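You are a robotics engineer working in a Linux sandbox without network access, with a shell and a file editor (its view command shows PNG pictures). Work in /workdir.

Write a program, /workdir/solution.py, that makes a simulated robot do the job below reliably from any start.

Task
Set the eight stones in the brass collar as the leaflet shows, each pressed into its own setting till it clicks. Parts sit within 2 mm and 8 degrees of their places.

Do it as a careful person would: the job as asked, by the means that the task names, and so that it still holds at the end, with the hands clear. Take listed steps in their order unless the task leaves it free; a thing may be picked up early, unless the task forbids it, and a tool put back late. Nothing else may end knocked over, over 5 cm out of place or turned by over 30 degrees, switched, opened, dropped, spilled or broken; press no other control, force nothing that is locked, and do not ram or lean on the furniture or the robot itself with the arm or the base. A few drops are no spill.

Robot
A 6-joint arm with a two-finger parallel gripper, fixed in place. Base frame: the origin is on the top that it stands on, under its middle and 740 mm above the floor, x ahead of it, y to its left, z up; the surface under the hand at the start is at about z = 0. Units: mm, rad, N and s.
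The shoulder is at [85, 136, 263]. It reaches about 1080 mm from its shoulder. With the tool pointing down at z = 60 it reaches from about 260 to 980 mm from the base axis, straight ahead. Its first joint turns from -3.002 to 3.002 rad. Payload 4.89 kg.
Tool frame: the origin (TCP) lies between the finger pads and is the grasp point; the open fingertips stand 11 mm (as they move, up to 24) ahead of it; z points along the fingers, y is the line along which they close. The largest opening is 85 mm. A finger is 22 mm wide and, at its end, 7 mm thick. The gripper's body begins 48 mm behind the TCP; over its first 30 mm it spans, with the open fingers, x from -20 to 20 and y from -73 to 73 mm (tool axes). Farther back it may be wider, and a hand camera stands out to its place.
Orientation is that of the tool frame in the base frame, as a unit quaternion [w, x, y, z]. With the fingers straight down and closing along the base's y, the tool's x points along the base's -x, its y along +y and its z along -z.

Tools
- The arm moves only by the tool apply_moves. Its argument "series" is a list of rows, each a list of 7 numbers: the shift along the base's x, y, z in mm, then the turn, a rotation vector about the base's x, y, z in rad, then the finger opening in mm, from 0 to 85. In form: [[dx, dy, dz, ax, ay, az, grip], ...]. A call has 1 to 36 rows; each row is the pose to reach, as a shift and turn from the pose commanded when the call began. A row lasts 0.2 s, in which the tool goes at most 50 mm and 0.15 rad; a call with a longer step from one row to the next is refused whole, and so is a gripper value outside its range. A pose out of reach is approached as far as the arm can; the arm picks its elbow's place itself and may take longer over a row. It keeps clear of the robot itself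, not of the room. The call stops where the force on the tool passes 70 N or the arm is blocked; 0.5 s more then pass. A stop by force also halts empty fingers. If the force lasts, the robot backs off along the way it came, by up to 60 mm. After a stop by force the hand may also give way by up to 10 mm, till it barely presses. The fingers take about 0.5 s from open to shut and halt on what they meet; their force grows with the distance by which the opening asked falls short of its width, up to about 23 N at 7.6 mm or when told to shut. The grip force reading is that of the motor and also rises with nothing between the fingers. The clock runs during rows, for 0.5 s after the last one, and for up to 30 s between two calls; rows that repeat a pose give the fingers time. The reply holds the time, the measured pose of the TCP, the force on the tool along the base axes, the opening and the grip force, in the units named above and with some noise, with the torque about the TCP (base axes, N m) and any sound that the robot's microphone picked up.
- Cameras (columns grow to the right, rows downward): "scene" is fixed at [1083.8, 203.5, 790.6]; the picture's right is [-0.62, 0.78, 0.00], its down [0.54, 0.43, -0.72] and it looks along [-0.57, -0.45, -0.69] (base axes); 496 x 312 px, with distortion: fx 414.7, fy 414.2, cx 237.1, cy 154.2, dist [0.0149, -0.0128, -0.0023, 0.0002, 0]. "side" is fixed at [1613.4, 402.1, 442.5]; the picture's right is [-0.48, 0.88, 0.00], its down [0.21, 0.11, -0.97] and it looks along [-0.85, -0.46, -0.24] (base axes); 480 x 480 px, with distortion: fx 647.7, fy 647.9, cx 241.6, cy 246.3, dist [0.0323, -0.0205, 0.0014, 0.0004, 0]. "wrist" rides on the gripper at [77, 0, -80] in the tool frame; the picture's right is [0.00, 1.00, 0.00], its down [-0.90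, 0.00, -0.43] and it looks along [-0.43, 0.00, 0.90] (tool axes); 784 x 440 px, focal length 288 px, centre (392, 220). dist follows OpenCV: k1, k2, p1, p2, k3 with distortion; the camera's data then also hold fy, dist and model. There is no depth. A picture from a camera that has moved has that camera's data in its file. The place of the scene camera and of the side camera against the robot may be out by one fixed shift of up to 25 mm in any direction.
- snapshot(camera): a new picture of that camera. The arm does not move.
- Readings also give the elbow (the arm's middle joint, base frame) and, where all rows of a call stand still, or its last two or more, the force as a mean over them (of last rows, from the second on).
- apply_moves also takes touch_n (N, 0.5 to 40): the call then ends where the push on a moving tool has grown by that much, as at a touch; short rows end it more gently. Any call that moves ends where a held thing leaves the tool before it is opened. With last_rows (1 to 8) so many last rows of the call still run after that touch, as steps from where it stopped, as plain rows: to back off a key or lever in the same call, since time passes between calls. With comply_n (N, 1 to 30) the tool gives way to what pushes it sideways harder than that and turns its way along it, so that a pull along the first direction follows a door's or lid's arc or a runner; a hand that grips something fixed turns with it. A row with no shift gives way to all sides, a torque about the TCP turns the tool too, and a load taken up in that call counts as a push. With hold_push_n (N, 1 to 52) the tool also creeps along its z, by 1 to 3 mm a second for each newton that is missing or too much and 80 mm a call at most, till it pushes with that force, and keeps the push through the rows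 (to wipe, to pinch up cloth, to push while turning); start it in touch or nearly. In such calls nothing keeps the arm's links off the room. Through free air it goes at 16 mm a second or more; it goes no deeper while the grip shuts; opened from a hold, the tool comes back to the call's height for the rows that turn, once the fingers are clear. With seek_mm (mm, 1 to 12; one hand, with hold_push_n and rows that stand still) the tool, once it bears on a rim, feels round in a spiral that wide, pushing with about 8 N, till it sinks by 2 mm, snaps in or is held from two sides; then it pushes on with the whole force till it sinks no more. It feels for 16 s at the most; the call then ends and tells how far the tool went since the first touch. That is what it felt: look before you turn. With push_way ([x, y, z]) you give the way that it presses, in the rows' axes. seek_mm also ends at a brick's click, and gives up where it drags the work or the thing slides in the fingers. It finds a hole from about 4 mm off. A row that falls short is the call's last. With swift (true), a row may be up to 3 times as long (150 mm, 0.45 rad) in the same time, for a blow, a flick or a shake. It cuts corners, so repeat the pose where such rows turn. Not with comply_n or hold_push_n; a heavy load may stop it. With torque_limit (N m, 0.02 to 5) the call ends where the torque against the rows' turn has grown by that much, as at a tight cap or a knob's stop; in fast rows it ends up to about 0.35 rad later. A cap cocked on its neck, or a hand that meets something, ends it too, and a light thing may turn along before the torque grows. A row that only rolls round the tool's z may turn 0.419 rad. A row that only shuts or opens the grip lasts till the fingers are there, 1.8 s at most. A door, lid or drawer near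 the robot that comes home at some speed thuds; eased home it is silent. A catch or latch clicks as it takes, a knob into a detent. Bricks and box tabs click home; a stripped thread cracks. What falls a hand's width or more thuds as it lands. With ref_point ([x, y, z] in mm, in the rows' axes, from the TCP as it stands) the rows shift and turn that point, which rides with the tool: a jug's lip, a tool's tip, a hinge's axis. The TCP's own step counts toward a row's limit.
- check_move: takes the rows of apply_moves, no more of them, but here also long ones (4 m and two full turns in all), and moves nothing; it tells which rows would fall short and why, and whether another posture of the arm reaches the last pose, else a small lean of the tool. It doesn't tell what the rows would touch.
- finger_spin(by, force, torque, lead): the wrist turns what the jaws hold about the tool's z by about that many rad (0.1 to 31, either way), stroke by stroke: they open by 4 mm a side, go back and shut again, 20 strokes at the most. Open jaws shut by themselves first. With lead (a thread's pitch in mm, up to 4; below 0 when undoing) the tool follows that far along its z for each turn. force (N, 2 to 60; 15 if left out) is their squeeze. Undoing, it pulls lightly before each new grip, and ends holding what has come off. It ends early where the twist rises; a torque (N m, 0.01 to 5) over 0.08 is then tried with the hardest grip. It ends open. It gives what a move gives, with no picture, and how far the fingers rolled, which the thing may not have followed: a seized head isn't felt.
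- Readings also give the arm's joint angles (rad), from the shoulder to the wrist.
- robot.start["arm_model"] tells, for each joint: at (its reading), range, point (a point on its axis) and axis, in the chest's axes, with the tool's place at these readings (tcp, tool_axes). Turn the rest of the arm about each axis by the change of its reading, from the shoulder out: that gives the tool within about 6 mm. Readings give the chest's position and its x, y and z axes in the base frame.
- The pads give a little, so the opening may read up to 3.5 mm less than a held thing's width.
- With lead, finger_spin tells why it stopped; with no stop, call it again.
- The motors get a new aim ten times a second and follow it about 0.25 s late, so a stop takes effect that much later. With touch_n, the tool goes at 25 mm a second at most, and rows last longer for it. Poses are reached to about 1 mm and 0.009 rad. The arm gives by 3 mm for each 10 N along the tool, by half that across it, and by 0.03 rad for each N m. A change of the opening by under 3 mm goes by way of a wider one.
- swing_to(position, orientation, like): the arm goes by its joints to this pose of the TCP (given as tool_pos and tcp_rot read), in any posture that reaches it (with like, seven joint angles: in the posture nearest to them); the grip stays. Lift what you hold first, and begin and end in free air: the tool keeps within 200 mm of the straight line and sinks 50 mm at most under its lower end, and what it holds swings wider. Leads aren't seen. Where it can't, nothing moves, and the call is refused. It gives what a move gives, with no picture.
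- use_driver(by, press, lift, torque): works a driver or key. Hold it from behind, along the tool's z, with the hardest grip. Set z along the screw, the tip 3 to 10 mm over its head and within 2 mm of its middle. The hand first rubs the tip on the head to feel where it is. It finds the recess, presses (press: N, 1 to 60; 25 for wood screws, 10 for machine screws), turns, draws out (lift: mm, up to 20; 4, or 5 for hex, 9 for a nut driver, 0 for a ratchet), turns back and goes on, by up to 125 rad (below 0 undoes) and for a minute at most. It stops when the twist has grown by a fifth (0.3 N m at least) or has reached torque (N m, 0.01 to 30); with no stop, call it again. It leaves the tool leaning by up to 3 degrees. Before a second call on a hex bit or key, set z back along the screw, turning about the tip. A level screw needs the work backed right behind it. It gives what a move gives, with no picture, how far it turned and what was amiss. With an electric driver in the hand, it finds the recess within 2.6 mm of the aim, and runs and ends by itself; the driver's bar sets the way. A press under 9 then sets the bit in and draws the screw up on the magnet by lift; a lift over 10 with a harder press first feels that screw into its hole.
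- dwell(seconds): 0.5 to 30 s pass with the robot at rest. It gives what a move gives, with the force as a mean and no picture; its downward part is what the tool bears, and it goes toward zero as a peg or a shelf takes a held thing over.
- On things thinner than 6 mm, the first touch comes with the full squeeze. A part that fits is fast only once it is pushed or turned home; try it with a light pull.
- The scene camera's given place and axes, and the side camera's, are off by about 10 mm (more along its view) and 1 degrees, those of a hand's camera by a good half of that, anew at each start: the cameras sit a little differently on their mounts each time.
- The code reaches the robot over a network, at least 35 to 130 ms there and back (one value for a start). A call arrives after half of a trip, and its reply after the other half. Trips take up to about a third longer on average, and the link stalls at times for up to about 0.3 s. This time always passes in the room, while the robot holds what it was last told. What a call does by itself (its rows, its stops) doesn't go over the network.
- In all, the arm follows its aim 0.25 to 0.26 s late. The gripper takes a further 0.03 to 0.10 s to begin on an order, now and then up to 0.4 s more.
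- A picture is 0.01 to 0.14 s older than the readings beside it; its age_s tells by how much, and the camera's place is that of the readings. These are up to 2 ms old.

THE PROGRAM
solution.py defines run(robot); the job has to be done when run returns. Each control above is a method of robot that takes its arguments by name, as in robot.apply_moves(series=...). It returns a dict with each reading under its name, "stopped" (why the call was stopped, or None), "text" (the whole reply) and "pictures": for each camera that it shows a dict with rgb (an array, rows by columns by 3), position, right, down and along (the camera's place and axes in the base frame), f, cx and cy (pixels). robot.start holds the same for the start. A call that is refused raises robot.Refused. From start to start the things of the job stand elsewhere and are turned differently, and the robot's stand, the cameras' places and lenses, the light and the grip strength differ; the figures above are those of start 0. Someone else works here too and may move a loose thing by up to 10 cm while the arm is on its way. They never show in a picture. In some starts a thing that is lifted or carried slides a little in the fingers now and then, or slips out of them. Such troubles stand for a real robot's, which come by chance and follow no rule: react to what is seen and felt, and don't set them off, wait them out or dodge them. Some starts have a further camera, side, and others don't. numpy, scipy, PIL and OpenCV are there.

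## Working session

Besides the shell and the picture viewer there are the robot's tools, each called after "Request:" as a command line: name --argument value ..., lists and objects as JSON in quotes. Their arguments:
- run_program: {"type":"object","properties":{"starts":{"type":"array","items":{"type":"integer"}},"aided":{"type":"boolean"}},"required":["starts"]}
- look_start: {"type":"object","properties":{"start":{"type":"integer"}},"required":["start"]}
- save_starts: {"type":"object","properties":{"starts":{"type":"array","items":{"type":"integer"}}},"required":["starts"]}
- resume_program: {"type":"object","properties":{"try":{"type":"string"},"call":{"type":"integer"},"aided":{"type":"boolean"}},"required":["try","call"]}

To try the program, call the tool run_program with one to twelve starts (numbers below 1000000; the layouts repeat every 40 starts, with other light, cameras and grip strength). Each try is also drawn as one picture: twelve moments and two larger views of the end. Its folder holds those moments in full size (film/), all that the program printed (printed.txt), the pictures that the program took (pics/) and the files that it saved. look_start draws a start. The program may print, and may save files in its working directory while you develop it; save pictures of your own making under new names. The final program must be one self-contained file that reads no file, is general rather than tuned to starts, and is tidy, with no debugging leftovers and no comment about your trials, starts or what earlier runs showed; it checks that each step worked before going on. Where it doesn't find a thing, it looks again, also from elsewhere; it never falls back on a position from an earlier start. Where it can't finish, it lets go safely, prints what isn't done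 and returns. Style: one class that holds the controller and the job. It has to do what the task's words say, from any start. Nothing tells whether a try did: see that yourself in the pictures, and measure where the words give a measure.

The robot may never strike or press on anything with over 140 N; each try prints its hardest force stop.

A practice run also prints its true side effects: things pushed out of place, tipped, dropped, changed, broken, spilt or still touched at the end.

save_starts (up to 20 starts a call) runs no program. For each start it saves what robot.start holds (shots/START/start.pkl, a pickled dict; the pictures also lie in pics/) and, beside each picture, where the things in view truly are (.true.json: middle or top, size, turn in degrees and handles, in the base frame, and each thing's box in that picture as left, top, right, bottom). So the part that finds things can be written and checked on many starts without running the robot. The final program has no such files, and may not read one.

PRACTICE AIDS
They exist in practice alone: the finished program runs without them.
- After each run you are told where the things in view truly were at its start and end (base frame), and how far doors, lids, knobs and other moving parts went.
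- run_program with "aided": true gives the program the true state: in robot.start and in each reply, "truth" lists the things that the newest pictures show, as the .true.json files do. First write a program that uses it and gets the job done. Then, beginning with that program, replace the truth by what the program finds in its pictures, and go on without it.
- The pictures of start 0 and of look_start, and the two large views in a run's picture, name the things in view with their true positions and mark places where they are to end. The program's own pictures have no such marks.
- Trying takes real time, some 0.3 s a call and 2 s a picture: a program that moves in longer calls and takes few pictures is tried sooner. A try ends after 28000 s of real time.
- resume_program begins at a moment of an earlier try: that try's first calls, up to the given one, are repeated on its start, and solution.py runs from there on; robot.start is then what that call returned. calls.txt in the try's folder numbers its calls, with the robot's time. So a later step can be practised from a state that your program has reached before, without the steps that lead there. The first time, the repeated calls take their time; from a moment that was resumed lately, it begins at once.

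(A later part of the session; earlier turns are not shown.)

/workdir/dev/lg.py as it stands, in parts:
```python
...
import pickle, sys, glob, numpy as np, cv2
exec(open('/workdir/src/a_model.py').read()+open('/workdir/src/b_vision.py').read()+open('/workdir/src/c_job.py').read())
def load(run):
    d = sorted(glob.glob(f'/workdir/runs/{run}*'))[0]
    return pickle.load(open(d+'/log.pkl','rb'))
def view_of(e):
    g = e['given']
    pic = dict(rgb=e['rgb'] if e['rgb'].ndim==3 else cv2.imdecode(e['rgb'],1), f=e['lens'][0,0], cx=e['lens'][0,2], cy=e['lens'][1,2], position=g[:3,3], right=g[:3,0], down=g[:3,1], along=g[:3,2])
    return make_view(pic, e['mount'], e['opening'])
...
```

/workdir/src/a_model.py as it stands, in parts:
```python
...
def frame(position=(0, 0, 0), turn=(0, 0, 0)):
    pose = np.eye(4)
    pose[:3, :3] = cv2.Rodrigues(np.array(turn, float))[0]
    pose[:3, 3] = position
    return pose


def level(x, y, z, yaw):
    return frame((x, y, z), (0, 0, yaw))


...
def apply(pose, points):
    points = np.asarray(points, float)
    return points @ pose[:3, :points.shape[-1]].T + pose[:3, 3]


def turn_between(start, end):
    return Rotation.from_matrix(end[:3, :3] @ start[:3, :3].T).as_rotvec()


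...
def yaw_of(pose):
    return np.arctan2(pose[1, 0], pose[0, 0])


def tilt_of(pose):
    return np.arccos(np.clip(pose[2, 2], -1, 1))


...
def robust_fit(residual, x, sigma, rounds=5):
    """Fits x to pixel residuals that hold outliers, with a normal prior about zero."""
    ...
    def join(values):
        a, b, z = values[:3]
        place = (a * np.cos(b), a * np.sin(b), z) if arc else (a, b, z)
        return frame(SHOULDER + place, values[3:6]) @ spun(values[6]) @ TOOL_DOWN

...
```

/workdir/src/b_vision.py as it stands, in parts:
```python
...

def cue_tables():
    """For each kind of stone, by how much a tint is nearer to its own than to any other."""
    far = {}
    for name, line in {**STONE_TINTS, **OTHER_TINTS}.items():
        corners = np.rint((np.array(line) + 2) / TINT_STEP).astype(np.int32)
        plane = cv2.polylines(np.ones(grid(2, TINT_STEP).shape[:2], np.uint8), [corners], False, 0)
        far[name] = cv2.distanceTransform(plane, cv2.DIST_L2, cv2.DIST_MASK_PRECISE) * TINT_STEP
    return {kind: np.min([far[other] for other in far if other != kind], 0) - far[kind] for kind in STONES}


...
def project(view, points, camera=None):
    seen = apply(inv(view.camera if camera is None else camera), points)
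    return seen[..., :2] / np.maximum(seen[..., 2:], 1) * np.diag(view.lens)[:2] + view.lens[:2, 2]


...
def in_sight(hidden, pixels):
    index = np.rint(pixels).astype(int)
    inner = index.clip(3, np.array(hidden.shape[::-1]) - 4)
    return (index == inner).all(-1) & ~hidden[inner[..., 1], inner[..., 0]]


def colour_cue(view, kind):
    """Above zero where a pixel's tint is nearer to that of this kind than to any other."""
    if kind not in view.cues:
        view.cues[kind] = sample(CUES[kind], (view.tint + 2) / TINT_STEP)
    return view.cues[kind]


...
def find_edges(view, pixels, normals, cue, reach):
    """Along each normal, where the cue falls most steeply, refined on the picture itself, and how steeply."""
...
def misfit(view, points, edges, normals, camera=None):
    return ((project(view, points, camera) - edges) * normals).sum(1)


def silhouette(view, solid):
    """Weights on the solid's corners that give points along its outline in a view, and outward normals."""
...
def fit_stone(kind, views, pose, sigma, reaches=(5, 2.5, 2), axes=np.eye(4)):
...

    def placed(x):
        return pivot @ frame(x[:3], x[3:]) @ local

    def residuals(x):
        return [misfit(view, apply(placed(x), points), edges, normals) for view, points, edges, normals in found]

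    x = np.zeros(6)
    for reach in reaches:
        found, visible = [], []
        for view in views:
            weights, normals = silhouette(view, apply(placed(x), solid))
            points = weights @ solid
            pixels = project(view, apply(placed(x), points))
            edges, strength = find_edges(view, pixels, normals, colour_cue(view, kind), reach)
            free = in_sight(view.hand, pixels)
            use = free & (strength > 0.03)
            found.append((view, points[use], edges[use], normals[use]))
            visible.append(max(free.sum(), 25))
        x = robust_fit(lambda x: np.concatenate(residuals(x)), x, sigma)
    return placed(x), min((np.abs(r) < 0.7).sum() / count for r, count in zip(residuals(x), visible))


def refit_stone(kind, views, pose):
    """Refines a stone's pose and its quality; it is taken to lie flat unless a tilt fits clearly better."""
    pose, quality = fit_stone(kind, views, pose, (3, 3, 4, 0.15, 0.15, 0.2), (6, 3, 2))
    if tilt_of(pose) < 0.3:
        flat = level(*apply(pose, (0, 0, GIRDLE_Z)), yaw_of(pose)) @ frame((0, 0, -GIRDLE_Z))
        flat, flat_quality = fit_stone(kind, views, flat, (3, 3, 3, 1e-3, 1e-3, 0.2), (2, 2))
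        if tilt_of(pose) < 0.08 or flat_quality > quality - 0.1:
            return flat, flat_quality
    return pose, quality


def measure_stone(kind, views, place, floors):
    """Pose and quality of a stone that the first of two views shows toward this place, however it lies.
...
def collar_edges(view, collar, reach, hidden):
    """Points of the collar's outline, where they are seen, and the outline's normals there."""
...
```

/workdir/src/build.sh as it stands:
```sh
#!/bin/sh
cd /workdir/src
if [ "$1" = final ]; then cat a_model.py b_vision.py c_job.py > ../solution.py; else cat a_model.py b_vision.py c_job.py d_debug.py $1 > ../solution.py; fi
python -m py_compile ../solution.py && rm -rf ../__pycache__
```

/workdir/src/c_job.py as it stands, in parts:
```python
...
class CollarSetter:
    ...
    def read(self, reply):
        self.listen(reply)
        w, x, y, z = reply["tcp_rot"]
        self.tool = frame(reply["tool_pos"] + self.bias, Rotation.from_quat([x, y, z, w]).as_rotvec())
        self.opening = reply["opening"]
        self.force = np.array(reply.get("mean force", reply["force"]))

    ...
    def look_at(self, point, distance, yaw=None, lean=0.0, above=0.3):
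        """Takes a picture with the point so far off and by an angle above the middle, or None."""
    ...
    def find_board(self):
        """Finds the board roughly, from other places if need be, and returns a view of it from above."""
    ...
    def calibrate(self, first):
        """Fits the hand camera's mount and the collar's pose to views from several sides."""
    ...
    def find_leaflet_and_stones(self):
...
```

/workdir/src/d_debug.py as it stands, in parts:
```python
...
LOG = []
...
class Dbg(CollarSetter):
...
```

```bash
cd /workdir && cat > dev/u2.py <<'EOF'
exec(open('/workdir/dev/lg.py').read())
np.set_printoptions(suppress=True, precision=2, linewidth=200)
import sys
L = load(sys.argv[1])
def bundle(idx, fixyaw=None):
    views=[view_of(L[i]) for i in idx]
    mount=L[9]['mount']; guess=L[9]['collar']
    x=np.r_[mount[:3,3], turn_between(np.eye(4),mount),0,0,0,0]
    sigma = np.r_[[8] * 3, [0.012] * 3, 30, 30, 0.3, 0.2]
    if fixyaw is not None:
        guess=level(*guess[:3,3],fixyaw); sigma[9]=1e-4
    for reach in (4,3,2,2):
        for v in views: v.camera=v.given@frame(x[:3],x[3:6])
        found=[collar_edges(v,guess@level(*x[6:]),reach,v.hand) for v in views]
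        res=lambda x:[misfit(v, apply(guess@level(*x[6:]), p), e, n, v.given @ frame(x[:3], x[3:6])) for v,(p,e,n) in zip(views,found)]
        x=robust_fit(lambda x:np.concatenate(res(x)),x,sigma,10)
    c=guess@level(*x[6:])
    print(idx, x[:3], x[3:6]*1000, c[:3,3], np.degrees(yaw_of(c)).round(2), [np.median(np.abs(r)).round(2).item() for r in res(x)], [len(r) for r in res(x)])
    return frame(x[:3],x[3:6])
def test(m):
    out=[]
    for i,e in enumerate(L[:70]):
        if 'aslant' in e['caller'] and 'fit' in e:
            vs=[view_of({**L[j],'mount':m}) for j in (i-1,i)]
            kind,pose=e['fit']
            if tilt_of(pose)>0.5: continue
            p,q=refit_stone(kind,vs,pose)
            out.append(q)
    print(np.array(out))
test(bundle(list(range(7))))
test(bundle(list(range(9))))
test(bundle(list(range(7)),0.0))
EOF
python dev/u2.py 013_start13; python dev/u2.py 013_start0
```

```text
[0, 1, 2, 3, 4, 5, 6] [-5.01  0.73 10.16] [ -2.04  -0.6  -17.83] [ 500.27 -252.13   16.03] 1.13 [0.11, 0.2, 0.22, 0.24, 0.26, 0.14, 0.19] [393, 393, 343, 393, 347, 393, 385]
[0.2  0.36 0.28 0.39 0.3  0.3  0.19 0.28 0.19 0.34 0.31 0.24 0.26 0.24 0.2  0.22 0.24]
[0, 1, 2, 3, 4, 5, 6, 7, 8] [-4.6   1.03 10.  ] [-0.56 -6.12  1.54] [ 499.48 -252.12   16.24] -0.03 [0.13, 0.18, 0.28, 0.31, 0.2, 0.29, 0.21, 0.12, 0.13] [393, 393, 340, 394, 346, 393, 386, 393, 394]
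[0.94 0.97 0.92 0.94 0.77 0.8  0.83 0.88 0.91 0.76 0.54 0.63 0.7  0.72 0.7  0.59 0.7 ]
[0, 1, 2, 3, 4, 5, 6] [-4.64  0.93 10.05] [-1.06 -5.79  0.86] [ 499.51 -252.12   16.2 ] 0.0 [0.14, 0.18, 0.25, 0.31, 0.2, 0.25, 0.21] [393, 393, 340, 394, 345, 393, 386]
[0.92 0.97 0.92 0.94 0.78 0.81 0.82 0.83 0.93 0.8  0.56 0.64 0.66 0.72 0.69 0.59 0.69]
[0, 1, 2, 3, 4, 5, 6] [ 1.87  0.45 -1.96] [  1.56   1.55 -11.48] [ 450.35 -302.     16.45] 0.54 [0.12, 0.14, 0.21, 0.16, 0.18, 0.12, 0.18] [394, 381, 353, 392, 334, 394, 388]
[0.49 0.73 0.68 0.83 0.58 0.68 0.64 0.68 0.9  0.57 0.39 0.79 0.23 0.52]
[0, 1, 2, 3, 4, 5, 6, 7, 8] [ 2.18  0.43 -2.03] [ 1.35 -1.7  -2.26] [ 449.95 -302.     16.49] -0.02 [0.12, 0.13, 0.21, 0.16, 0.19, 0.2, 0.17, 0.13, 0.14] [394, 381, 353, 392, 334, 394, 388, 393, 391]
[0.94 0.73 0.82 0.71 0.88 0.89 0.96 0.81 0.88 0.79 0.87 0.89 0.34 0.74]
[0, 1, 2, 3, 4, 5, 6] [ 2.08  0.45 -2.  ] [ 1.49 -1.06 -2.59] [ 449.97 -302.     16.48] 0.0 [0.13, 0.13, 0.22, 0.16, 0.19, 0.18, 0.18] [394, 381, 353, 392, 334, 394, 388]
[0.94 0.73 0.81 0.71 0.87 0.9  0.97 0.81 0.88 0.8  0.87 0.91 0.36 0.64]
```

```bash
cd /workdir && cat > dev/x_cal.py <<'EOF'

def run(robot):
    d = Dbg(robot)
    try:
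        d.calibrate(d.find_board())
        for (x, y), dist, q, lean, above in [((-80,40),180,0,0,0.15),((80,40),180,0,0,0.15),((0,100),180,1,0,0.15),((0,-20),180,1,0,0.15),
              ((80,40),180,2,0,0.15),((-80,40),180,2,0,0.15),((0,100),180,3,0,0.15),((0,-20),180,3,0,0.15),((0,40),200,0,0,-0.3),((0,40),200,0,0,0.45),((0,40),200,0,0.5,0.15),((0,40),200,0,-0.4,0.15)]:
            v = d.look_at(apply(d.collar,(x,y,0)), dist, yaw_of(d.collar)+(q-1)*np.pi/2, lean, above)
            LOG[-1]['plan']=((x,y),dist,q,lean,above)
        d.find_leaflet_and_stones()
    finally:
        pickle.dump(LOG, open('log.pkl', 'wb'))
EOF
sh src/build.sh ../dev/x_cal.py
```

```text
(no output)
```

Request:
run_program --starts '[5,12,29,38]' --aided true

```text
start 5: the program ran to its end; ended at 90 s after 87 calls; force stops 0; side effects: none; picture: runs/014_start5/film.png
truly, at the start (base frame, mm): oval turquoise stone middle [197.0, -719.0, 7.0], turned 127.0 degrees; teardrop amber stone middle [10.0, -363.0, 11.0], turned -93.0 degrees; six-sided coral stone middle [277.0, -313.0, 7.0], turned 23.0 degrees; six-sided coral stone middle [409.0, -598.0, 11.0], turned 135.0 degrees; square lapis stone middle [450.0, -844.0, 7.0], turned 126.0 degrees; square lapis stone middle [33.0, -480.0, 7.0], turned 11.0 degrees; round jade stone middle [259.0, -803.0, 7.0], turned -62.0 degrees; round jade stone middle [-60.0, -518.0, 7.0], turned -175.0 degrees; brass collar middle [175.0, -532.0, 17.0], turned 135.0 degrees; stone tray middle [-10.0, -316.0, 5.0], turned 151.0 degrees; leaflet middle [32.0, -806.0, 133.0], turned 136.0 degrees
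truly, at the end (base frame, mm): oval turquoise stone middle [197.0, -719.0, 7.0], turned 127.0 degrees; teardrop amber stone middle [10.0, -363.0, 11.0], turned -93.0 degrees; six-sided coral stone middle [277.0, -313.0, 7.0], turned 23.0 degrees; six-sided coral stone middle [409.0, -598.0, 11.0], turned 135.0 degrees; square lapis stone middle [450.0, -844.0, 7.0], turned 126.0 degrees; square lapis stone middle [33.0, -480.0, 7.0], turned 11.0 degrees; round jade stone middle [259.0, -803.0, 7.0], turned -62.0 degrees; round jade stone middle [-60.0, -518.0, 7.0], turned -175.0 degrees; stone tray middle [394.0, -612.0, 5.0], turned 155.0 degrees; brass collar middle [175.0, -532.0, 17.0], turned 135.0 degrees; leaflet middle [32.0, -806.0, 133.0], turned 136.0 degrees
    look #0 t=8.1 look_at/find_board tool [ 148.53 -547.57  251.29]
    look #1 t=10.9 look_at/calibrate tool [ 189.29 -512.49  109.7 ]
    look #2 t=15.1 look_at/calibrate tool [ 219.64 -522.6    88.67]
    look #3 t=19.2 look_at/calibrate tool [ 214.32 -493.75  108.2 ]
    look #4 t=28.7 look_at/calibrate tool [ 189.55 -487.99   88.97]
    look #5 t=31.1 look_at/calibrate tool [ 184.78 -482.8   191.31]
    look #6 t=39.1 look_at/calibrate tool [ 235.82 -537.51  107.03]
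mount [-0.11  6.22 12.37] [-5.59 11.56 -7.72] collar [175.1 -532.4 17.0 yaw -45.0 tilt 0.0]
    look #7 t=44.1 look_at/run tool [ 136.93 -455.74  117.28]
    look #8 t=46.7 look_at/run tool [ 247.17 -572.01  115.3 ]
    look #9 t=50.8 look_at/run tool [ 253.61 -470.44  118.14]
    look #10 t=53.1 look_at/run tool [ 169.81 -554.86  117.55]
    look #11 t=57.2 look_at/run tool [ 270.41 -552.57  119.16]
    look #12 t=59.8 look_at/run tool [ 156.2  -439.59  119.35]
    look #13 t=69.1 look_at/run tool [ 238.28 -451.88  117.23]
    look #14 t=71.4 look_at/run tool [ 150.   -539.02  118.35]
    look #15 t=75.5 look_at/run tool [ 250.88 -453.56   91.99]
    look #16 t=78.0 look_at/run tool [ 156.88 -549.09  146.32]
    look #17 t=80.6 look_at/run tool [ 157.43 -546.74  118.86]
    look #18 t=83.7 look_at/run tool [ 232.11 -475.54  128.99]
    look #19 t=86.6 look_at/<genexpr> tool [  51.54 -410.15  311.15]
    look #20 t=90.3 look_at/<genexpr> tool [ 310.11 -675.4   312.08]
leaflet [91.9 -740.4 0.6 yaw -43.5 tilt 0.0] 215.0 [88.0 -206.0 0.0 yaw 1.5 tilt 0.0] [('turquoise', [198.0, -722.0], 0.68), ('amber', [12.0, -364.0], 0.52), ('coral', [410.0, -600.0], 0.68), ('coral', [277.0, -317.0], 0.75), ('lapis', [449.0, -843.0], 0.33), ('lapis', [36.0, -484.0], 0.43), ('jade', [-58.0, -520.0], 0.57), ('jade', [259.0, -805.0], 0.68)]

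start 12: the program ran to its end; ended at 110 s after 264 calls; force stops 0; side effects: none; picture: runs/014_start12/film.png
truly, at the start (base frame, mm): oval turquoise stone middle [85.0, -779.0, 11.0], turned 110.0 degrees; teardrop amber stone middle [255.0, -405.0, 7.0], turned 127.0 degrees; six-sided coral stone middle [261.0, -504.0, 7.0], turned 87.0 degrees; six-sided coral stone middle [-10.0, -868.0, 7.0], turned 156.0 degrees; square lapis stone middle [156.0, -634.0, 7.0], turned -63.0 degrees; square lapis stone middle [26.0, -358.0, 7.0], turned 16.0 degrees; round jade stone middle [231.0, -658.0, 7.0], turned -121.0 degrees; round jade stone middle [246.0, -249.0, 7.0], turned -50.0 degrees; pack of polishing cloths middle [-265.0, -930.0, 45.0], turned 87.0 degrees
truly, at the end (base frame, mm): oval turquoise stone middle [85.0, -779.0, 11.0], turned 110.0 degrees; teardrop amber stone middle [255.0, -405.0, 7.0], turned 127.0 degrees; six-sided coral stone middle [261.0, -504.0, 7.0], turned 87.0 degrees; six-sided coral stone middle [-10.0, -868.0, 7.0], turned 156.0 degrees; square lapis stone middle [156.0, -634.0, 7.0], turned -63.0 degrees; square lapis stone middle [26.0, -358.0, 7.0], turned 16.0 degrees; round jade stone middle [231.0, -658.0, 7.0], turned -121.0 degrees; round jade stone middle [246.0, -249.0, 7.0], turned -50.0 degrees; brass collar middle [97.0, -500.0, 17.0], turned 90.0 degrees; stone tray middle [104.0, -761.0, 5.0], turned 88.0 degrees
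    look #0 t=11.8 look_at/find_board tool [  56.23 -631.72  230.43]
    look #1 t=15.9 look_at/calibrate tool [ 114.99 -499.16  106.8 ]
    look #2 t=19.8 look_at/calibrate tool [ 141.04 -527.83   85.84]
    look #3 t=23.8 look_at/calibrate tool [ 161.13 -496.69  105.82]
    look #4 t=26.9 look_at/calibrate tool [ 148.86 -473.13   85.83]
    look #5 t=38.6 look_at/calibrate tool [ 134.07 -467.92  188.06]
    look #6 t=46.4 look_at/calibrate tool [ 140.76 -553.48  102.44]
mount [-2.07  1.21  7.76] [ 2.4  -8.05  5.26] collar [97.8 -500.1 16.3 yaw -89.9 tilt 0.0]
    look #7 t=51.2 look_at/run tool [ 117.27 -423.15  116.35]
    look #8 t=53.5 look_at/run tool [ 116.83 -584.1   113.16]
    look #9 t=57.4 look_at/run tool [ 200.52 -519.99  114.49]
    look #10 t=59.4 look_at/run tool [  78.98 -519.93  116.43]
    look #11 t=63.3 look_at/run tool [ 157.35 -576.65  115.15]
    look #12 t=65.7 look_at/run tool [ 158.28 -414.24  115.38]
    look #13 t=68.8 look_at/run tool [ 205.06 -480.46  116.61]
    look #14 t=80.0 look_at/run tool [  74.56 -479.05  114.86]
    look #15 t=83.8 look_at/run tool [ 199.86 -503.26   89.94]
    look #16 t=86.1 look_at/run tool [  63.03 -504.24  143.47]
    look #17 t=90.8 look_at/run tool [ 106.09 -562.42  112.59]
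    look #18 t=95.0 look_at/run tool [ 169.52 -503.29  131.02]
    look #19 t=99.6 look_at/<genexpr> tool [  96.52 -306.49  306.06]
    look #20 t=110.2 look_at/<genexpr> tool [ 225.43 -643.55  284.16]
leaflet [-56.3 -468.4 -0.1 yaw -95.9 tilt 0.0] 215.0 [-32.0 -154.0 0.0 yaw -6.0 tilt 0.0] [('amber', [252.0, -404.0], 0.4), ('coral', [259.0, -503.0], 0.8), ('jade', [244.0, -249.0], 0.74), ('turquoise', [84.0, -782.0], 0.73), ('coral', [-9.0, -870.0], 0.63), ('lapis', [28.0, -361.0], 0.55), ('lapis', [156.0, -635.0], 0.69), ('jade', [230.0, -659.0], 0.72)]

start 29: the program ran to its end; ended at 103 s after 153 calls; force stops 0; side effects: none; picture: runs/014_start29/film.png
truly, at the start (base frame, mm): oval turquoise stone middle [221.0, -660.0, 7.0], turned 157.0 degrees; teardrop amber stone middle [38.0, -350.0, 7.0], turned -69.0 degrees; six-sided coral stone middle [364.0, -256.0, 7.0], turned 42.0 degrees; six-sided coral stone middle [187.0, -918.0, 7.0], turned 92.0 degrees; square lapis stone middle [362.0, -745.0, 7.0], turned -61.0 degrees; square lapis stone middle [190.0, -361.0, 7.0], turned -138.0 degrees; round jade stone middle [238.0, -813.0, 7.0], turned 135.0 degrees; round jade stone middle [140.0, -248.0, 11.0], turned 29.0 degrees; leaflet middle [-123.0, -536.0, 133.0], turned 94.0 degrees; pack of polishing cloths middle [-215.0, -930.0, 45.0], turned 87.0 degrees
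truly, at the end (base frame, mm): oval turquoise stone middle [221.0, -660.0, 7.0], turned 157.0 degrees; teardrop amber stone middle [38.0, -350.0, 7.0], turned -69.0 degrees; six-sided coral stone middle [364.0, -256.0, 7.0], turned 42.0 degrees; six-sided coral stone middle [187.0, -918.0, 7.0], turned 92.0 degrees; square lapis stone middle [362.0, -745.0, 7.0], turned -61.0 degrees; square lapis stone middle [190.0, -361.0, 7.0], turned -138.0 degrees; round jade stone middle [238.0, -813.0, 7.0], turned 135.0 degrees; round jade stone middle [140.0, -248.0, 11.0], turned 29.0 degrees; stone tray middle [125.0, -746.0, 5.0], turned 87.0 degrees; brass collar middle [148.0, -500.0, 17.0], turned 90.0 degrees; leaflet middle [-123.0, -536.0, 133.0], turned 94.0 degrees
    look #0 t=9.0 look_at/find_board tool [ 173.87 -547.48  252.51]
    look #1 t=12.9 look_at/calibrate tool [ 160.05 -499.5    94.05]
    look #2 t=17.0 look_at/calibrate tool [ 188.45 -531.75   71.95]
    look #3 t=21.2 look_at/calibrate tool [ 213.69 -498.09   91.89]
    look #4 t=24.5 look_at/calibrate tool [ 201.81 -470.16   71.96]
    look #5 t=26.9 look_at/calibrate tool [ 201.82 -469.53  174.38]
    look #6 t=34.1 look_at/calibrate tool [ 189.08 -551.45   88.28]
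mount [-2.81  4.32 -6.56] [  1.21   6.24 -10.62] collar [147.2 -499.5 16.5 yaw -89.9 tilt 0.0]
    look #7 t=38.9 look_at/run tool [ 163.99 -420.86  101.11]
    look #8 t=41.3 look_at/run tool [ 163.39 -581.75  100.31]
    look #9 t=45.4 look_at/run tool [ 249.41 -523.2   101.  ]
    look #10 t=47.8 look_at/run tool [ 128.48 -523.32  101.62]
    look #11 t=52.0 look_at/run tool [ 210.57 -577.21  101.47]
    look #12 t=54.6 look_at/run tool [ 211.07 -416.19  102.77]
    look #13 t=57.9 look_at/run tool [ 257.94 -477.85  101.02]
    look #14 t=69.4 look_at/run tool [ 125.77 -475.81  100.6 ]
    look #15 t=73.5 look_at/run tool [ 248.1  -500.84   76.39]
    look #16 t=75.9 look_at/run tool [ 111.16 -501.08  129.23]
    look #17 t=79.5 look_at/run tool [ 132.   -534.81   98.96]
    look #18 t=83.4 look_at/run tool [ 210.57 -500.77  119.53]
    look #19 t=87.2 look_at/<genexpr> tool [ 142.   -316.73  293.31]
    look #20 t=102.7 look_at/<genexpr> tool [ 180.77 -673.62  293.28]
leaflet [-30.7 -531.8 0.1 yaw -85.4 tilt 0.0] 215.0 [32.0 -178.0 0.0 yaw 4.5 tilt 0.0] [('amber', [39.0, -350.0], 0.46), ('coral', [361.0, -256.0], 0.69), ('jade', [137.0, -248.0], 0.89), ('turquoise', [220.0, -658.0], 0.7), ('coral', [185.0, -915.0], 0.67), ('lapis', [188.0, -359.0], 0.49), ('lapis', [359.0, -742.0], 0.59), ('jade', [236.0, -810.0], 0.65)]

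start 38: the program ran to its end; ended at 87 s after 87 calls; force stops 0; side effects: none; picture: runs/014_start38/film.png
truly, at the start (base frame, mm): oval turquoise stone middle [437.0, -100.0, 7.0], turned 89.0 degrees; teardrop amber stone middle [454.0, -607.0, 7.0], turned 83.0 degrees; six-sided coral stone middle [71.0, -674.0, 7.0], turned -115.0 degrees; six-sided coral stone middle [412.0, -297.0, 7.0], turned 152.0 degrees; square lapis stone middle [353.0, -308.0, 7.0], turned -44.0 degrees; square lapis stone middle [274.0, -747.0, 11.0], turned -30.0 degrees; round jade stone middle [128.0, -342.0, 7.0], turned 56.0 degrees; round jade stone middle [216.0, -594.0, 7.0], turned -153.0 degrees; pack of polishing cloths middle [665.0, -20.0, 45.0], turned -93.0 degrees; leaflet middle [576.0, -337.0, 133.0], turned -91.0 degrees; stone tray middle [290.0, -190.0, 5.0], turned -90.0 degrees
truly, at the end (base frame, mm): oval turquoise stone middle [437.0, -100.0, 7.0], turned 89.0 degrees; teardrop amber stone middle [454.0, -607.0, 7.0], turned 83.0 degrees; six-sided coral stone middle [71.0, -674.0, 7.0], turned -115.0 degrees; six-sided coral stone middle [412.0, -297.0, 7.0], turned 152.0 degrees; square lapis stone middle [353.0, -308.0, 7.0], turned -44.0 degrees; square lapis stone middle [274.0, -747.0, 11.0], turned -30.0 degrees; round jade stone middle [128.0, -342.0, 7.0], turned 56.0 degrees; round jade stone middle [216.0, -594.0, 7.0], turned -153.0 degrees; stone tray middle [290.0, -190.0, 5.0], turned -90.0 degrees; leaflet middle [576.0, -337.0, 133.0], turned -91.0 degrees; brass collar middle [303.0, -450.0, 17.0], turned -90.0 degrees
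    look #0 t=7.1 look_at/find_board tool [ 356.15 -431.16  250.95]
    look #1 t=9.7 look_at/calibrate tool [ 289.41 -454.48  108.13]
    look #2 t=13.8 look_at/calibrate tool [ 261.08 -421.48   88.31]
    look #3 t=23.1 look_at/calibrate tool [ 234.68 -445.84  106.73]
    look #4 t=27.2 look_at/calibrate tool [ 259.07 -484.9    88.15]
    look #5 t=29.5 look_at/calibrate tool [ 256.86 -487.06  190.62]
    look #6 t=37.5 look_at/calibrate tool [ 267.01 -393.24  100.74]
mount [ 4.17 -4.35  6.56] [ -4.23   6.93 -11.53] collar [302.5 -450.1 16.9 yaw 90.4 tilt 0.0]
    look #7 t=42.2 look_at/run tool [ 288.09 -536.1   116.69]
    look #8 t=44.8 look_at/run tool [ 287.89 -374.44  117.3 ]
    look #9 t=48.0 look_at/run tool [ 218.46 -431.48  116.2 ]
    look #10 t=50.5 look_at/run tool [ 327.68 -425.33  116.97]
    look #11 t=59.7 look_at/run tool [ 236.37 -365.61  117.33]
    look #12 t=62.2 look_at/run tool [ 237.03 -524.44  114.77]
    look #13 t=66.3 look_at/run tool [ 196.4  -476.1   117.51]
    look #14 t=68.5 look_at/run tool [ 317.91 -474.9   116.01]
    look #15 t=72.4 look_at/run tool [ 203.57 -457.46   91.16]
    look #16 t=75.0 look_at/run tool [ 340.18 -452.84  144.07]
    look #17 t=77.3 look_at/run tool [ 334.95 -455.12  112.16]
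    look #18 t=80.3 look_at/run tool [ 233.2  -455.77  133.1 ]
    look #19 t=83.2 look_at/<genexpr> tool [ 316.66 -625.7   308.44]
    look #20 t=86.8 look_at/<genexpr> tool [ 313.32 -255.08  309.42]
leaflet [479.7 -336.8 0.5 yaw 90.4 tilt 0.0] 215.0 [112.0 -178.0 0.0 yaw -0.0 tilt 0.0] [('turquoise', [435.0, -97.0], 0.72), ('amber', [455.0, -600.0], 0.43), ('coral', [413.0, -295.0], 0.69), ('coral', [76.0, -671.0], 0.74), ('lapis', [354.0, -306.0], 0.67), ('lapis', [278.0, -747.0], 0.69), ('jade', [219.0, -593.0], 0.64), ('jade', [130.0, -342.0], 0.7)]
```

```bash
cd /workdir && cat > dev/u3.py <<'EOF'
exec(open('/workdir/dev/lg.py').read())
np.set_printoptions(suppress=True, precision=2, linewidth=200)
import sys
for run_ in ['014_start5','014_start12','014_start29','014_start38']:
  L = load(run_); V=[view_of(e) for e in L]
  def bundle(idx, show=False):
    views=[V[i] for i in idx]
    mount=L[9]['mount']; guess=L[9]['collar']
    x=np.r_[mount[:3,3], turn_between(np.eye(4),mount),0,0,0,0]
    sigma = np.r_[[8] * 3, [0.012] * 3, 30, 30, 0.3, 0.2]
    for reach in (4,3,2):
        for v in views: v.camera=v.given@frame(x[:3],x[3:6])
        found=[collar_edges(v,guess@level(*x[6:]),reach,v.hand) for v in views]
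        res=lambda x:[misfit(v, apply(guess@level(*x[6:]), p), e, n, v.given @ frame(x[:3], x[3:6])) for v,(p,e,n) in zip(views,found)]
        x=robust_fit(lambda x:np.concatenate(res(x)),x,sigma,6)
    c=guess@level(*x[6:])
    print(str(idx)[:48].ljust(48), x[:3], x[3:6]*1000, c[:3,3], np.degrees(yaw_of(c)).round(2))
    if show:
        for i,v,(p,e,n),r in zip(idx,views,found,res(x)):
            A=np.c_[n, np.ones(len(n))]; w=1/(0.1+r**2); s=np.linalg.solve(A.T*w@A, A.T*w@r)
            print('     ',i,L[i].get('plan'),'med',np.median(np.abs(r)).round(2),'off',s,'after',np.median(np.abs(r-A@s)).round(2), len(r))
  print(run_)
  bundle(list(range(21)), run_[-2:] in ('t5','29'))
  bundle(list(range(7)))
  bundle(list(range(7))+[19,20])
  bundle([0,7,8,2,11,12,4])
  bundle([0,7,8,9,10,11,12])
  bundle([0,7,8,15,2,11,12])
  bundle([0,7,8,15,17,2,11,12,19,20])
EOF
python dev/u3.py; awk '{print $3}' runs/014_start12/calls.txt | sort | uniq -c | sort -rn | head -5; sed -n 1,5p runs/014_start12/calls.txt
```

```text
014_start5
[0, 1, 2, 3, 4, 5, 6, 7, 8, 9, 10, 11, 12, 13, 1 [ 0.28  6.12 12.49] [-5.96  9.49 -6.69] [ 175.12 -532.29   16.84] -45.04
      0 None med 0.13 off [ 0.12 -0.03 -0.05] after 0.11 394
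      1 None med 0.36 off [-0.17 -0.38  0.03] after 0.16 389
      2 None med 0.24 off [-0.11 -0.18  0.03] after 0.17 343
      3 None med 0.23 off [-0.11  0.17  0.01] after 0.14 392
      4 None med 0.2 off [0.01 0.11 0.03] after 0.17 346
      5 None med 0.13 off [ 0.08 -0.02 -0.01] after 0.12 394
      6 None med 0.15 off [ 0.02 -0.03  0.04] after 0.15 393
      7 ((-80, 40), 180, 0, 0, 0.15) med 0.24 off [-0.03  0.26  0.  ] after 0.13 391
      8 ((80, 40), 180, 0, 0, 0.15) med 0.22 off [ 0.06 -0.14  0.05] after 0.15 387
      9 ((0, 100), 180, 1, 0, 0.15) med 0.2 off [-0.04  0.15  0.07] after 0.13 345
      10 ((0, -20), 180, 1, 0, 0.15) med 0.25 off [-0.08 -0.2  -0.01] after 0.16 384
      11 ((80, 40), 180, 2, 0, 0.15) med 0.22 off [ 0.1  -0.08  0.04] after 0.19 386
      12 ((-80, 40), 180, 2, 0, 0.15) med 0.18 off [-0.05  0.08  0.05] after 0.17 386
      13 ((0, 100), 180, 3, 0, 0.15) med 0.16 off [-0.05  0.14 -0.01] after 0.14 358
      14 ((0, -20), 180, 3, 0, 0.15) med 0.23 off [-0.03 -0.2   0.05] after 0.14 383
      15 ((0, 40), 200, 0, 0, -0.3) med 0.15 off [ 0.13  0.   -0.01] after 0.13 380
      16 ((0, 40), 200, 0, 0, 0.45) med 0.14 off [-0.03 -0.07  0.01] after 0.13 346
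      17 ((0, 40), 200, 0, 0.5, 0.15) med 0.13 off [ 0.    0.03 -0.02] after 0.11 366
      18 ((0, 40), 200, 0, -0.4, 0.15) med 0.14 off [0.07 0.08 0.  ] after 0.11 391
      19 None med 0.12 off [-0.01  0.07 -0.03] after 0.11 393
      20 None med 0.13 off [ 0.06  0.12 -0.  ] after 0.11 392
[0, 1, 2, 3, 4, 5, 6]                            [-0.11  6.29 12.26] [-5.4  11.52 -7.57] [ 175.15 -532.42   17.11] -44.97
[0, 1, 2, 3, 4, 5, 6, 19, 20]                    [ 0.11  6.13 12.29] [-6.18 10.18 -6.65] [ 175.12 -532.37   17.06] -45.04
[0, 7, 8, 2, 11, 12, 4]                          [ 0.35  6.29 12.36] [-5.34  9.07 -5.88] [ 175.13 -532.26   16.97] -45.1
[0, 7, 8, 9, 10, 11, 12]                         [ 0.56  6.48 12.23] [-4.73  8.38 -6.79] [ 175.13 -532.24   17.15] -45.06
[0, 7, 8, 15, 2, 11, 12]                         [ 0.51  6.21 12.41] [-5.52  8.55 -6.32] [ 175.13 -532.23   16.93] -45.09
[0, 7, 8, 15, 17, 2, 11, 12, 19, 20]             [ 0.35  6.06 12.45] [-6.26  9.31 -6.62] [ 175.13 -532.26   16.9 ] -45.05
014_start12
[0, 1, 2, 3, 4, 5, 6, 7, 8, 9, 10, 11, 12, 13, 1 [-1.98  1.33  7.56] [ 2.66 -9.34  7.63] [  97.83 -500.02   16.55] -90.02
[0, 1, 2, 3, 4, 5, 6]                            [-2.07  1.2   7.77] [ 2.36 -8.06  5.27] [  97.78 -500.07   16.3 ] -89.88
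[0, 1, 2, 3, 4, 5, 6, 19, 20]                    [-1.89  1.17  7.79] [ 2.22 -9.55  8.07] [  97.78 -499.95   16.31] -90.06
[0, 7, 8, 2, 11, 12, 4]                          [-1.83  1.24  7.7 ] [  2.33 -10.38   7.91] [  97.89 -499.97   16.41] -90.06
[0, 7, 8, 9, 10, 11, 12]                         [-1.85  1.34  7.45] [  2.54 -10.17   7.73] [  97.88 -500.     16.6 ] -90.04
[0, 7, 8, 15, 2, 11, 12]                         [-1.84  1.33  7.64] [  2.64 -10.35   7.92] [  97.89 -499.97   16.5 ] -90.06
[0, 7, 8, 15, 17, 2, 11, 12, 19, 20]             [-1.98  1.21  7.78] [ 2.36 -9.64  8.17] [  97.87 -499.96   16.35] -90.07
014_start29
[0, 1, 2, 3, 4, 5, 6, 7, 8, 9, 10, 11, 12, 13, 1 [-2.72  4.29 -6.86] [ 1.08  5.37 -9.26] [ 147.14 -499.45   16.53] -90.0
      0 None med 0.29 off [ 0.02  0.02 -0.24] after 0.11 392
      1 None med 0.25 off [ 0.02  0.17 -0.19] after 0.13 383
      2 None med 0.24 off [ 0.03  0.21 -0.15] after 0.16 331
      3 None med 0.29 off [ 0.11 -0.2  -0.1 ] after 0.17 386
      4 None med 0.22 off [-0.05  0.1  -0.1 ] after 0.19 331
      5 None med 0.29 off [ 0.18  0.1  -0.21] after 0.13 393
      6 None med 0.24 off [-0.1   0.03 -0.16] after 0.13 382
      7 ((-80, 40), 180, 0, 0, 0.15) med 0.27 off [ 0.18 -0.14 -0.15] after 0.15 386
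      8 ((80, 40), 180, 0, 0, 0.15) med 0.26 off [-0.09 -0.22 -0.17] after 0.14 381
      9 ((0, 100), 180, 1, 0, 0.15) med 0.2 off [-0.01  0.02 -0.11] after 0.13 352
      10 ((0, -20), 180, 1, 0, 0.15) med 0.25 off [ 0.15 -0.1  -0.15] after 0.15 382
      11 ((80, 40), 180, 2, 0, 0.15) med 0.26 off [ 0.2   0.06 -0.05] after 0.17 380
      12 ((-80, 40), 180, 2, 0, 0.15) med 0.33 off [-0.22  0.18 -0.12] after 0.17 378
      13 ((0, 100), 180, 3, 0, 0.15) med 0.31 off [-0.15 -0.23 -0.18] after 0.14 307
      14 ((0, -20), 180, 3, 0, 0.15) med 0.2 off [-0.09  0.04 -0.07] after 0.17 384
      15 ((0, 40), 200, 0, 0, -0.3) med 0.35 off [-0.03  0.18 -0.24] after 0.18 340
      16 ((0, 40), 200, 0, 0, 0.45) med 0.32 off [ 0.26 -0.29 -0.15] after 0.14 344
      17 ((0, 40), 200, 0, 0.5, 0.15) med 0.29 off [-0.21 -0.11 -0.2 ] after 0.13 394
      18 ((0, 40), 200, 0, -0.4, 0.15) med 0.31 off [ 0.    0.01 -0.22] after 0.15 388
      19 None med 0.35 off [ 0.1   0.2  -0.25] after 0.11 389
      20 None med 0.21 off [-0.04  0.08 -0.14] after 0.15 373
[0, 1, 2, 3, 4, 5, 6]                            [-2.81  4.34 -6.58] [  1.26   6.24 -10.56] [ 147.21 -499.53   16.54] -89.91
[0, 1, 2, 3, 4, 5, 6, 19, 20]                    [-2.78  4.27 -6.56] [ 0.93  5.66 -8.12] [ 147.21 -499.44   16.53] -90.05
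[0, 7, 8, 2, 11, 12, 4]                          [-2.58  4.73 -7.18] [ 2.59  4.7  -9.66] [ 147.09 -499.42   16.79] -90.0
[0, 7, 8, 9, 10, 11, 12]                         [-2.48  4.67 -7.22] [ 2.4   4.35 -9.79] [ 147.08 -499.44   16.81] -90.0
[0, 7, 8, 15, 2, 11, 12]                         [-2.61  4.72 -7.19] [ 2.56  4.81 -9.49] [ 147.11 -499.42   16.77] -90.0
[0, 7, 8, 15, 17, 2, 11, 12, 19, 20]             [-2.71  4.33 -6.94] [ 1.03  5.16 -9.19] [ 147.11 -499.44   16.5 ] -90.0
014_start38
[0, 1, 2, 3, 4, 5, 6, 7, 8, 9, 10, 11, 12, 13, 1 [ 4.44 -4.43  6.43] [-4.87  4.26 -5.14] [ 302.46 -450.29   17.03] 90.01
[0, 1, 2, 3, 4, 5, 6]                            [ 4.16 -4.28  6.47] [ -4.08   7.03 -11.71] [ 302.46 -450.04   17.03] 90.42
[0, 1, 2, 3, 4, 5, 6, 19, 20]                    [ 4.43 -4.49  6.56] [-5.07  4.43 -5.14] [ 302.44 -450.33   16.9 ] 90.02
[0, 7, 8, 2, 11, 12, 4]                          [ 4.5  -4.26  6.13] [-4.75  3.89 -6.34] [ 302.44 -450.29   17.41] 90.06
[0, 7, 8, 9, 10, 11, 12]                         [ 4.62 -4.55  6.1 ] [-5.94  3.31 -5.7 ] [ 302.49 -450.27   17.35] 90.02
[0, 7, 8, 15, 2, 11, 12]                         [ 4.45 -4.29  6.16] [-4.84  4.04 -6.16] [ 302.44 -450.29   17.37] 90.05
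[0, 7, 8, 15, 17, 2, 11, 12, 19, 20]             [ 4.33 -4.47  6.39] [-5.24  4.53 -5.7 ] [ 302.45 -450.31   17.11] 90.04
    264 s
1 2.7 s check_move
2 2.7 s check_move
3 2.8 s check_move
4 2.9 s check_move
5 2.9 s check_move
```

```bash
cd /workdir && for s in 12 29; do awk '{print $4}' runs/014_start$s/calls.txt | uniq -c | awk '{printf "%s%s ", substr($2,1,1), $1}'; echo; done; sed -n 1,3p runs/014_start12/calls.txt; grep -n -m3 apply runs/014_start12/calls.txt
```

```text
c62 a2 s1 c1 a2 s1 c1 a2 s1 c1 a2 s1 c1 a2 s1 c1 a4 s1 c1 a3 s1 c1 a2 s1 c1 a2 s1 c1 a2 s1 c1 a2 s1 c1 a2 s1 c1 a2 s1 c1 a2 s1 c1 a4 s1 c1 a2 s1 c1 a2 s1 c13 a2 s1 c1 a2 s1 c10 a2 s1 c94 a2 s1 
c14 a2 s1 c1 a2 s1 c1 a2 s1 c1 a2 s1 c1 a2 s1 c1 a2 s1 c1 a3 s1 c1 a2 s1 c1 a2 s1 c1 a2 s1 c1 a2 s1 c1 a2 s1 c1 a2 s1 c1 a2 s1 c1 a4 s1 c1 a2 s1 c1 a2 s1 c4 a2 s1 c1 a2 s1 c4 a2 s1 c47 a3 s1 
1 2.7 s check_move
2 2.7 s check_move
3 2.8 s check_move
63:63 11.1 s apply_moves
64:64 11.8 s apply_moves
67:67 15.2 s apply_moves
```

View /workdir/runs/014_start12/film.png

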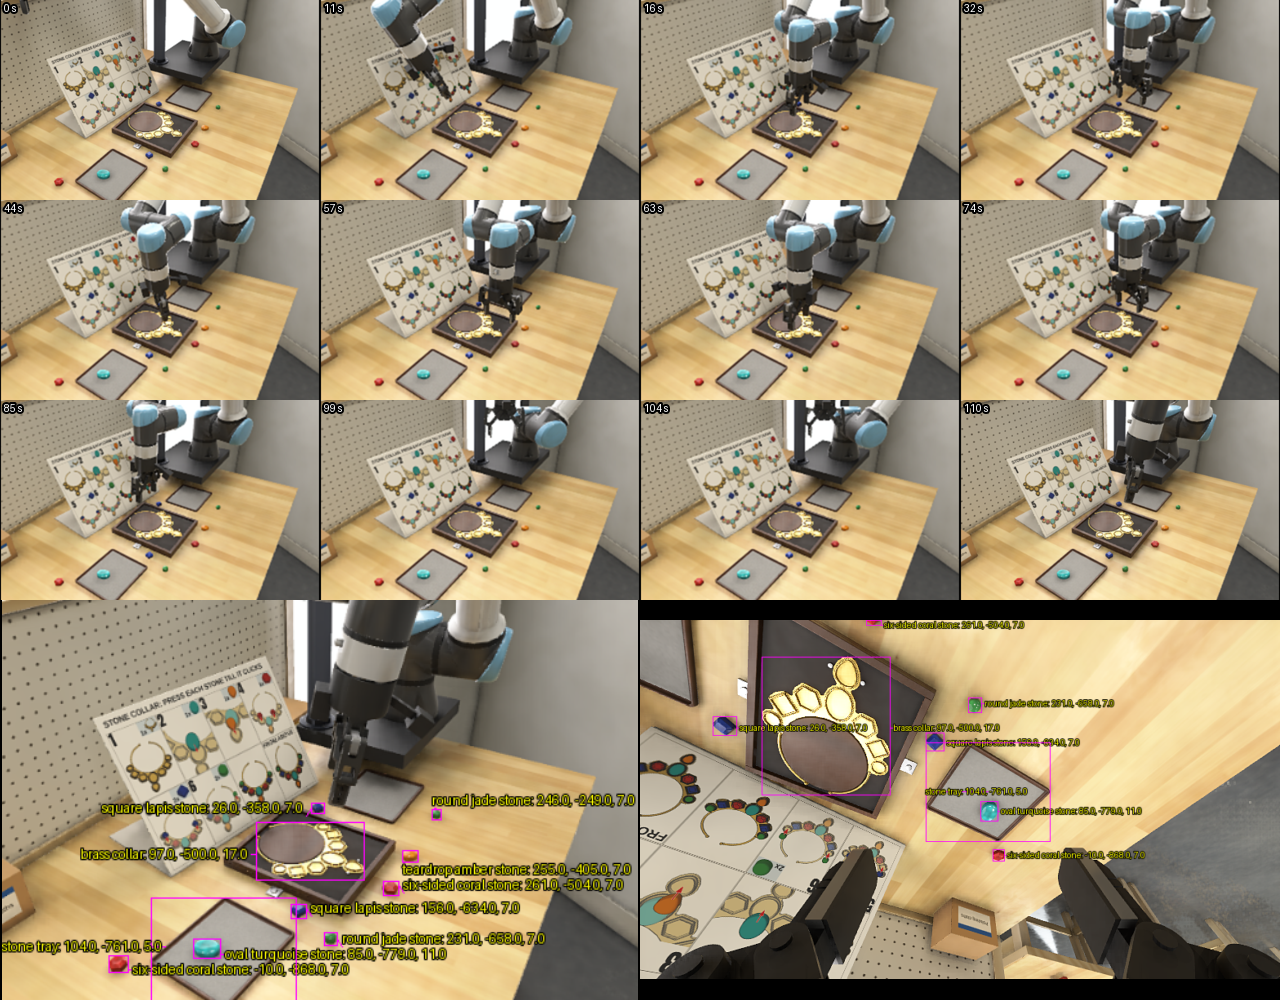

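```bash
cd /workdir && python - <<'EOF'
import re
p='src/b_vision.py'; s=open(p).read()
old=s[s.index("    def placed(x):\n        return pivot"):s.index("def refit_stone")]
new='''    def placed(x):
        return pivot @ frame(x[:3], x[3:6]) @ local

    def residuals(x):
        pose = placed(x)
        return [misfit(view, apply(pose, points), edges + slip, normals)
                for (view, points, edges, normals), slip in zip(found, x[6:].reshape(-1, 2))]

    x, sigma = np.zeros(6 + 2 * len(views)), np.r_[sigma, [VIEW_SLIP] * 2 * len(views)]
    for reach in reaches:
        found, visible = [], []
        for view, slip in zip(views, x[6:].reshape(-1, 2)):
            weights, normals = silhouette(view, apply(placed(x), solid))
            points = weights @ solid
            pixels = project(view, apply(placed(x), points)) - slip
            edges, strength = find_edges(view, pixels, normals, colour_cue(view, kind), reach)
            free = in_sight(view.hand, pixels)
            use = free & (strength > 0.03)
            found.append((view, points[use], edges[use], normals[use]))
            visible.append(max(free.sum(), 25))
        x = robust_fit(lambda x: np.concatenate(residuals(x)), x, sigma)
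    return placed(x), min((np.abs(r) < 0.7).sum() / count for r, count in zip(residuals(x), visible))


'''
s=s.replace(old,new)
s=s.replace('''def cue_tables():''','''VIEW_SLIP = 0.3       # pixels by which a view may disagree with the others


def cue_tables():''').replace('''}


VIEW_SLIP''','''}
VIEW_SLIP''')
open(p,'w').write(s)
EOF
cat > dev/u4.py <<'EOF'
exec(open('/workdir/dev/lg.py').read())
np.set_printoptions(suppress=True, precision=2, linewidth=220)
import sys,time
for run_,good in (('013_start13',frame((-4.6,1.03,10),np.array([-0.56,-6.12,1.54])/1e3)),('013_start0',frame((2.18,0.43,-2.03),np.array([1.35,-1.7,-2.26])/1e3))):
  L=load(run_)
  for name,m in (('bad',L[9]['mount']),('good',good)):
    for VIEW_SLIP in (0.01,0.3,0.6):
      out=[];t0=time.time()
      for i,e in enumerate(L[:110]):
        if 'aslant' in e['caller'] and 'fit' in e:
            vs=[view_of({**L[j],'mount':m}) for j in (i-1,i)]
            kind,pose=e['fit']
            place=apply(pose,(0,0,6.5)); fl=0 if place[2]<16 else 18.7
            p,q=measure_stone(kind,vs,place,(fl,max(fl,4)))
            out.append(f"{kind[0]}{q:.2f}{'' if tilt_of(p)<0.01 else '/%d'%np.degrees(tilt_of(p))}")
      print(run_,name,VIEW_SLIP,' '.join(out), round(time.time()-t0))
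EOF
python dev/u4.py
```

```text
013_start13 bad 0.01 t0.20 t0.36/9 t0.29/10 t0.42/5 a0.37 a0.31/10 c0.32 c0.27/10 c0.28 c0.27 c0.27 c0.51/8 c0.34/5 c0.24 c0.20 c0.34 c0.22 c0.24 c0.26 c0.21 c0.21 c0.23 c0.34 c0.21 c0.26 c0.28 c0.28 c0.23 c0.21 c0.21 c0.00 c0.42/9 12
013_start13 bad 0.3 t0.40/4 t0.39/8 t0.60/7 t0.62 a0.57/13 a0.49/9 c0.61 c0.19 c0.27 c0.28 c0.27 c0.38 c0.23 c0.27 c0.18 c0.43/178 c0.19 c0.18 c0.17 c0.27 c0.27 c0.26 c0.52/177 c0.40 c0.20 c0.31 c0.43/176 c0.23 c0.22 c0.22 c0.00 c0.74/8 12
013_start13 bad 0.6 t0.92 t0.97 t0.94 t0.94 a0.86 a0.71 c0.89 c0.83/178 c0.88/179 c0.82/179 c0.89 c0.72/19 c0.76/178 c0.72/178 c0.76/179 c0.70/179 c0.63/179 c0.27 c0.72/179 c0.70 c0.73/177 c0.69/179 c0.69/179 c0.66 c0.72/179 c0.79/178 c0.59 c0.91 c0.90 c0.88 c0.00 c0.87 12
013_start13 good 0.01 t0.93 t0.97 t0.92 t0.94 a0.87 a0.78 c0.80 c0.82/179 c0.88 c0.88 c0.91 c0.81/24 c0.56 c0.72/178 c0.76/179 c0.72/178 c0.68/179 c0.59 c0.69/179 c0.73 c0.72/177 c0.76/179 c0.81/177 c0.74/178 c0.71/179 c0.80/178 c0.80/177 c0.86 c0.91 c0.89 c0.00 c0.87 12
013_start13 good 0.3 t0.93 t0.94 t0.93 t0.94 a0.88 a0.78 c0.88 c0.83/179 c0.89 c0.89 c0.90 c0.86/24 c0.76/176 c0.73/178 c0.80/178 c0.76/179 c0.69/179 c0.74/176 c0.79/178 c0.73 c0.74/177 c0.76/178 c0.78/177 c0.72 c0.73/179 c0.81/178 c0.74 c0.92 c0.91 c0.90 c0.00 c0.91 12
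013_start13 good 0.6 t0.92 t0.96 t0.93 t0.94 a0.88 a0.76 c0.87 c0.83/178 c0.90/179 c0.84 c0.89 c0.87/24 c0.58 c0.72/178 c0.80/177 c0.71/179 c0.76/179 c0.68 c0.77/178 c0.74 c0.73/177 c0.72/178 c0.78/178 c0.73 c0.71/179 c0.77/179 c0.81/177 c0.90 c0.91 c0.90 c0.00 c0.90 11
013_start0 bad 0.01 t0.50/7 a0.76 a0.68 a0.83 a0.58 a0.68 c0.64 c0.66/5 l0.90 l0.57 l0.39 l0.79 l0.30 l0.59/85 l0.52 j0.54/7 j0.64 j0.74/5 j0.52/5 8
013_start0 bad 0.3 t0.96 a0.73 a0.82 a0.80 a0.87 a0.88 c0.92 c0.82 l0.90 l0.84 l0.88 l0.90 l0.31 l0.64/85 l0.60 j0.87 j0.87 j0.93 j0.99 8
013_start0 bad 0.6 t0.96 a0.73 a0.82 a0.78 a0.88 a0.93 c0.91 c0.82 l0.90 l0.83 l0.86 l0.92 l0.57/86 l0.77/85 l0.98 j0.89 j0.87 j0.94 j0.99 8
013_start0 good 0.01 t0.94 a0.73 a0.82 a0.71 a0.88 a0.88 c0.96 c0.81 l0.88 l0.80 l0.87 l0.89 l0.54/86 l0.77/85 l0.74 j0.88 j0.86 j0.91 j0.99 8
013_start0 good 0.3 t0.94 a0.73 a0.81 a0.72 a0.88 a0.91 c0.92 c0.81 l0.89 l0.83 l0.87 l0.91 l0.56/86 l0.78/85 l0.84 j0.87 j0.87 j0.94 j0.99 8
013_start0 good 0.6 t0.94 a0.73 a0.82 a0.74 a0.88 a0.93 c0.92 c0.81 l0.89 l0.86 l0.88 l0.91 l0.57/86 l0.77/85 l0.99 j0.89 j0.87 j0.91 j0.99 8
```

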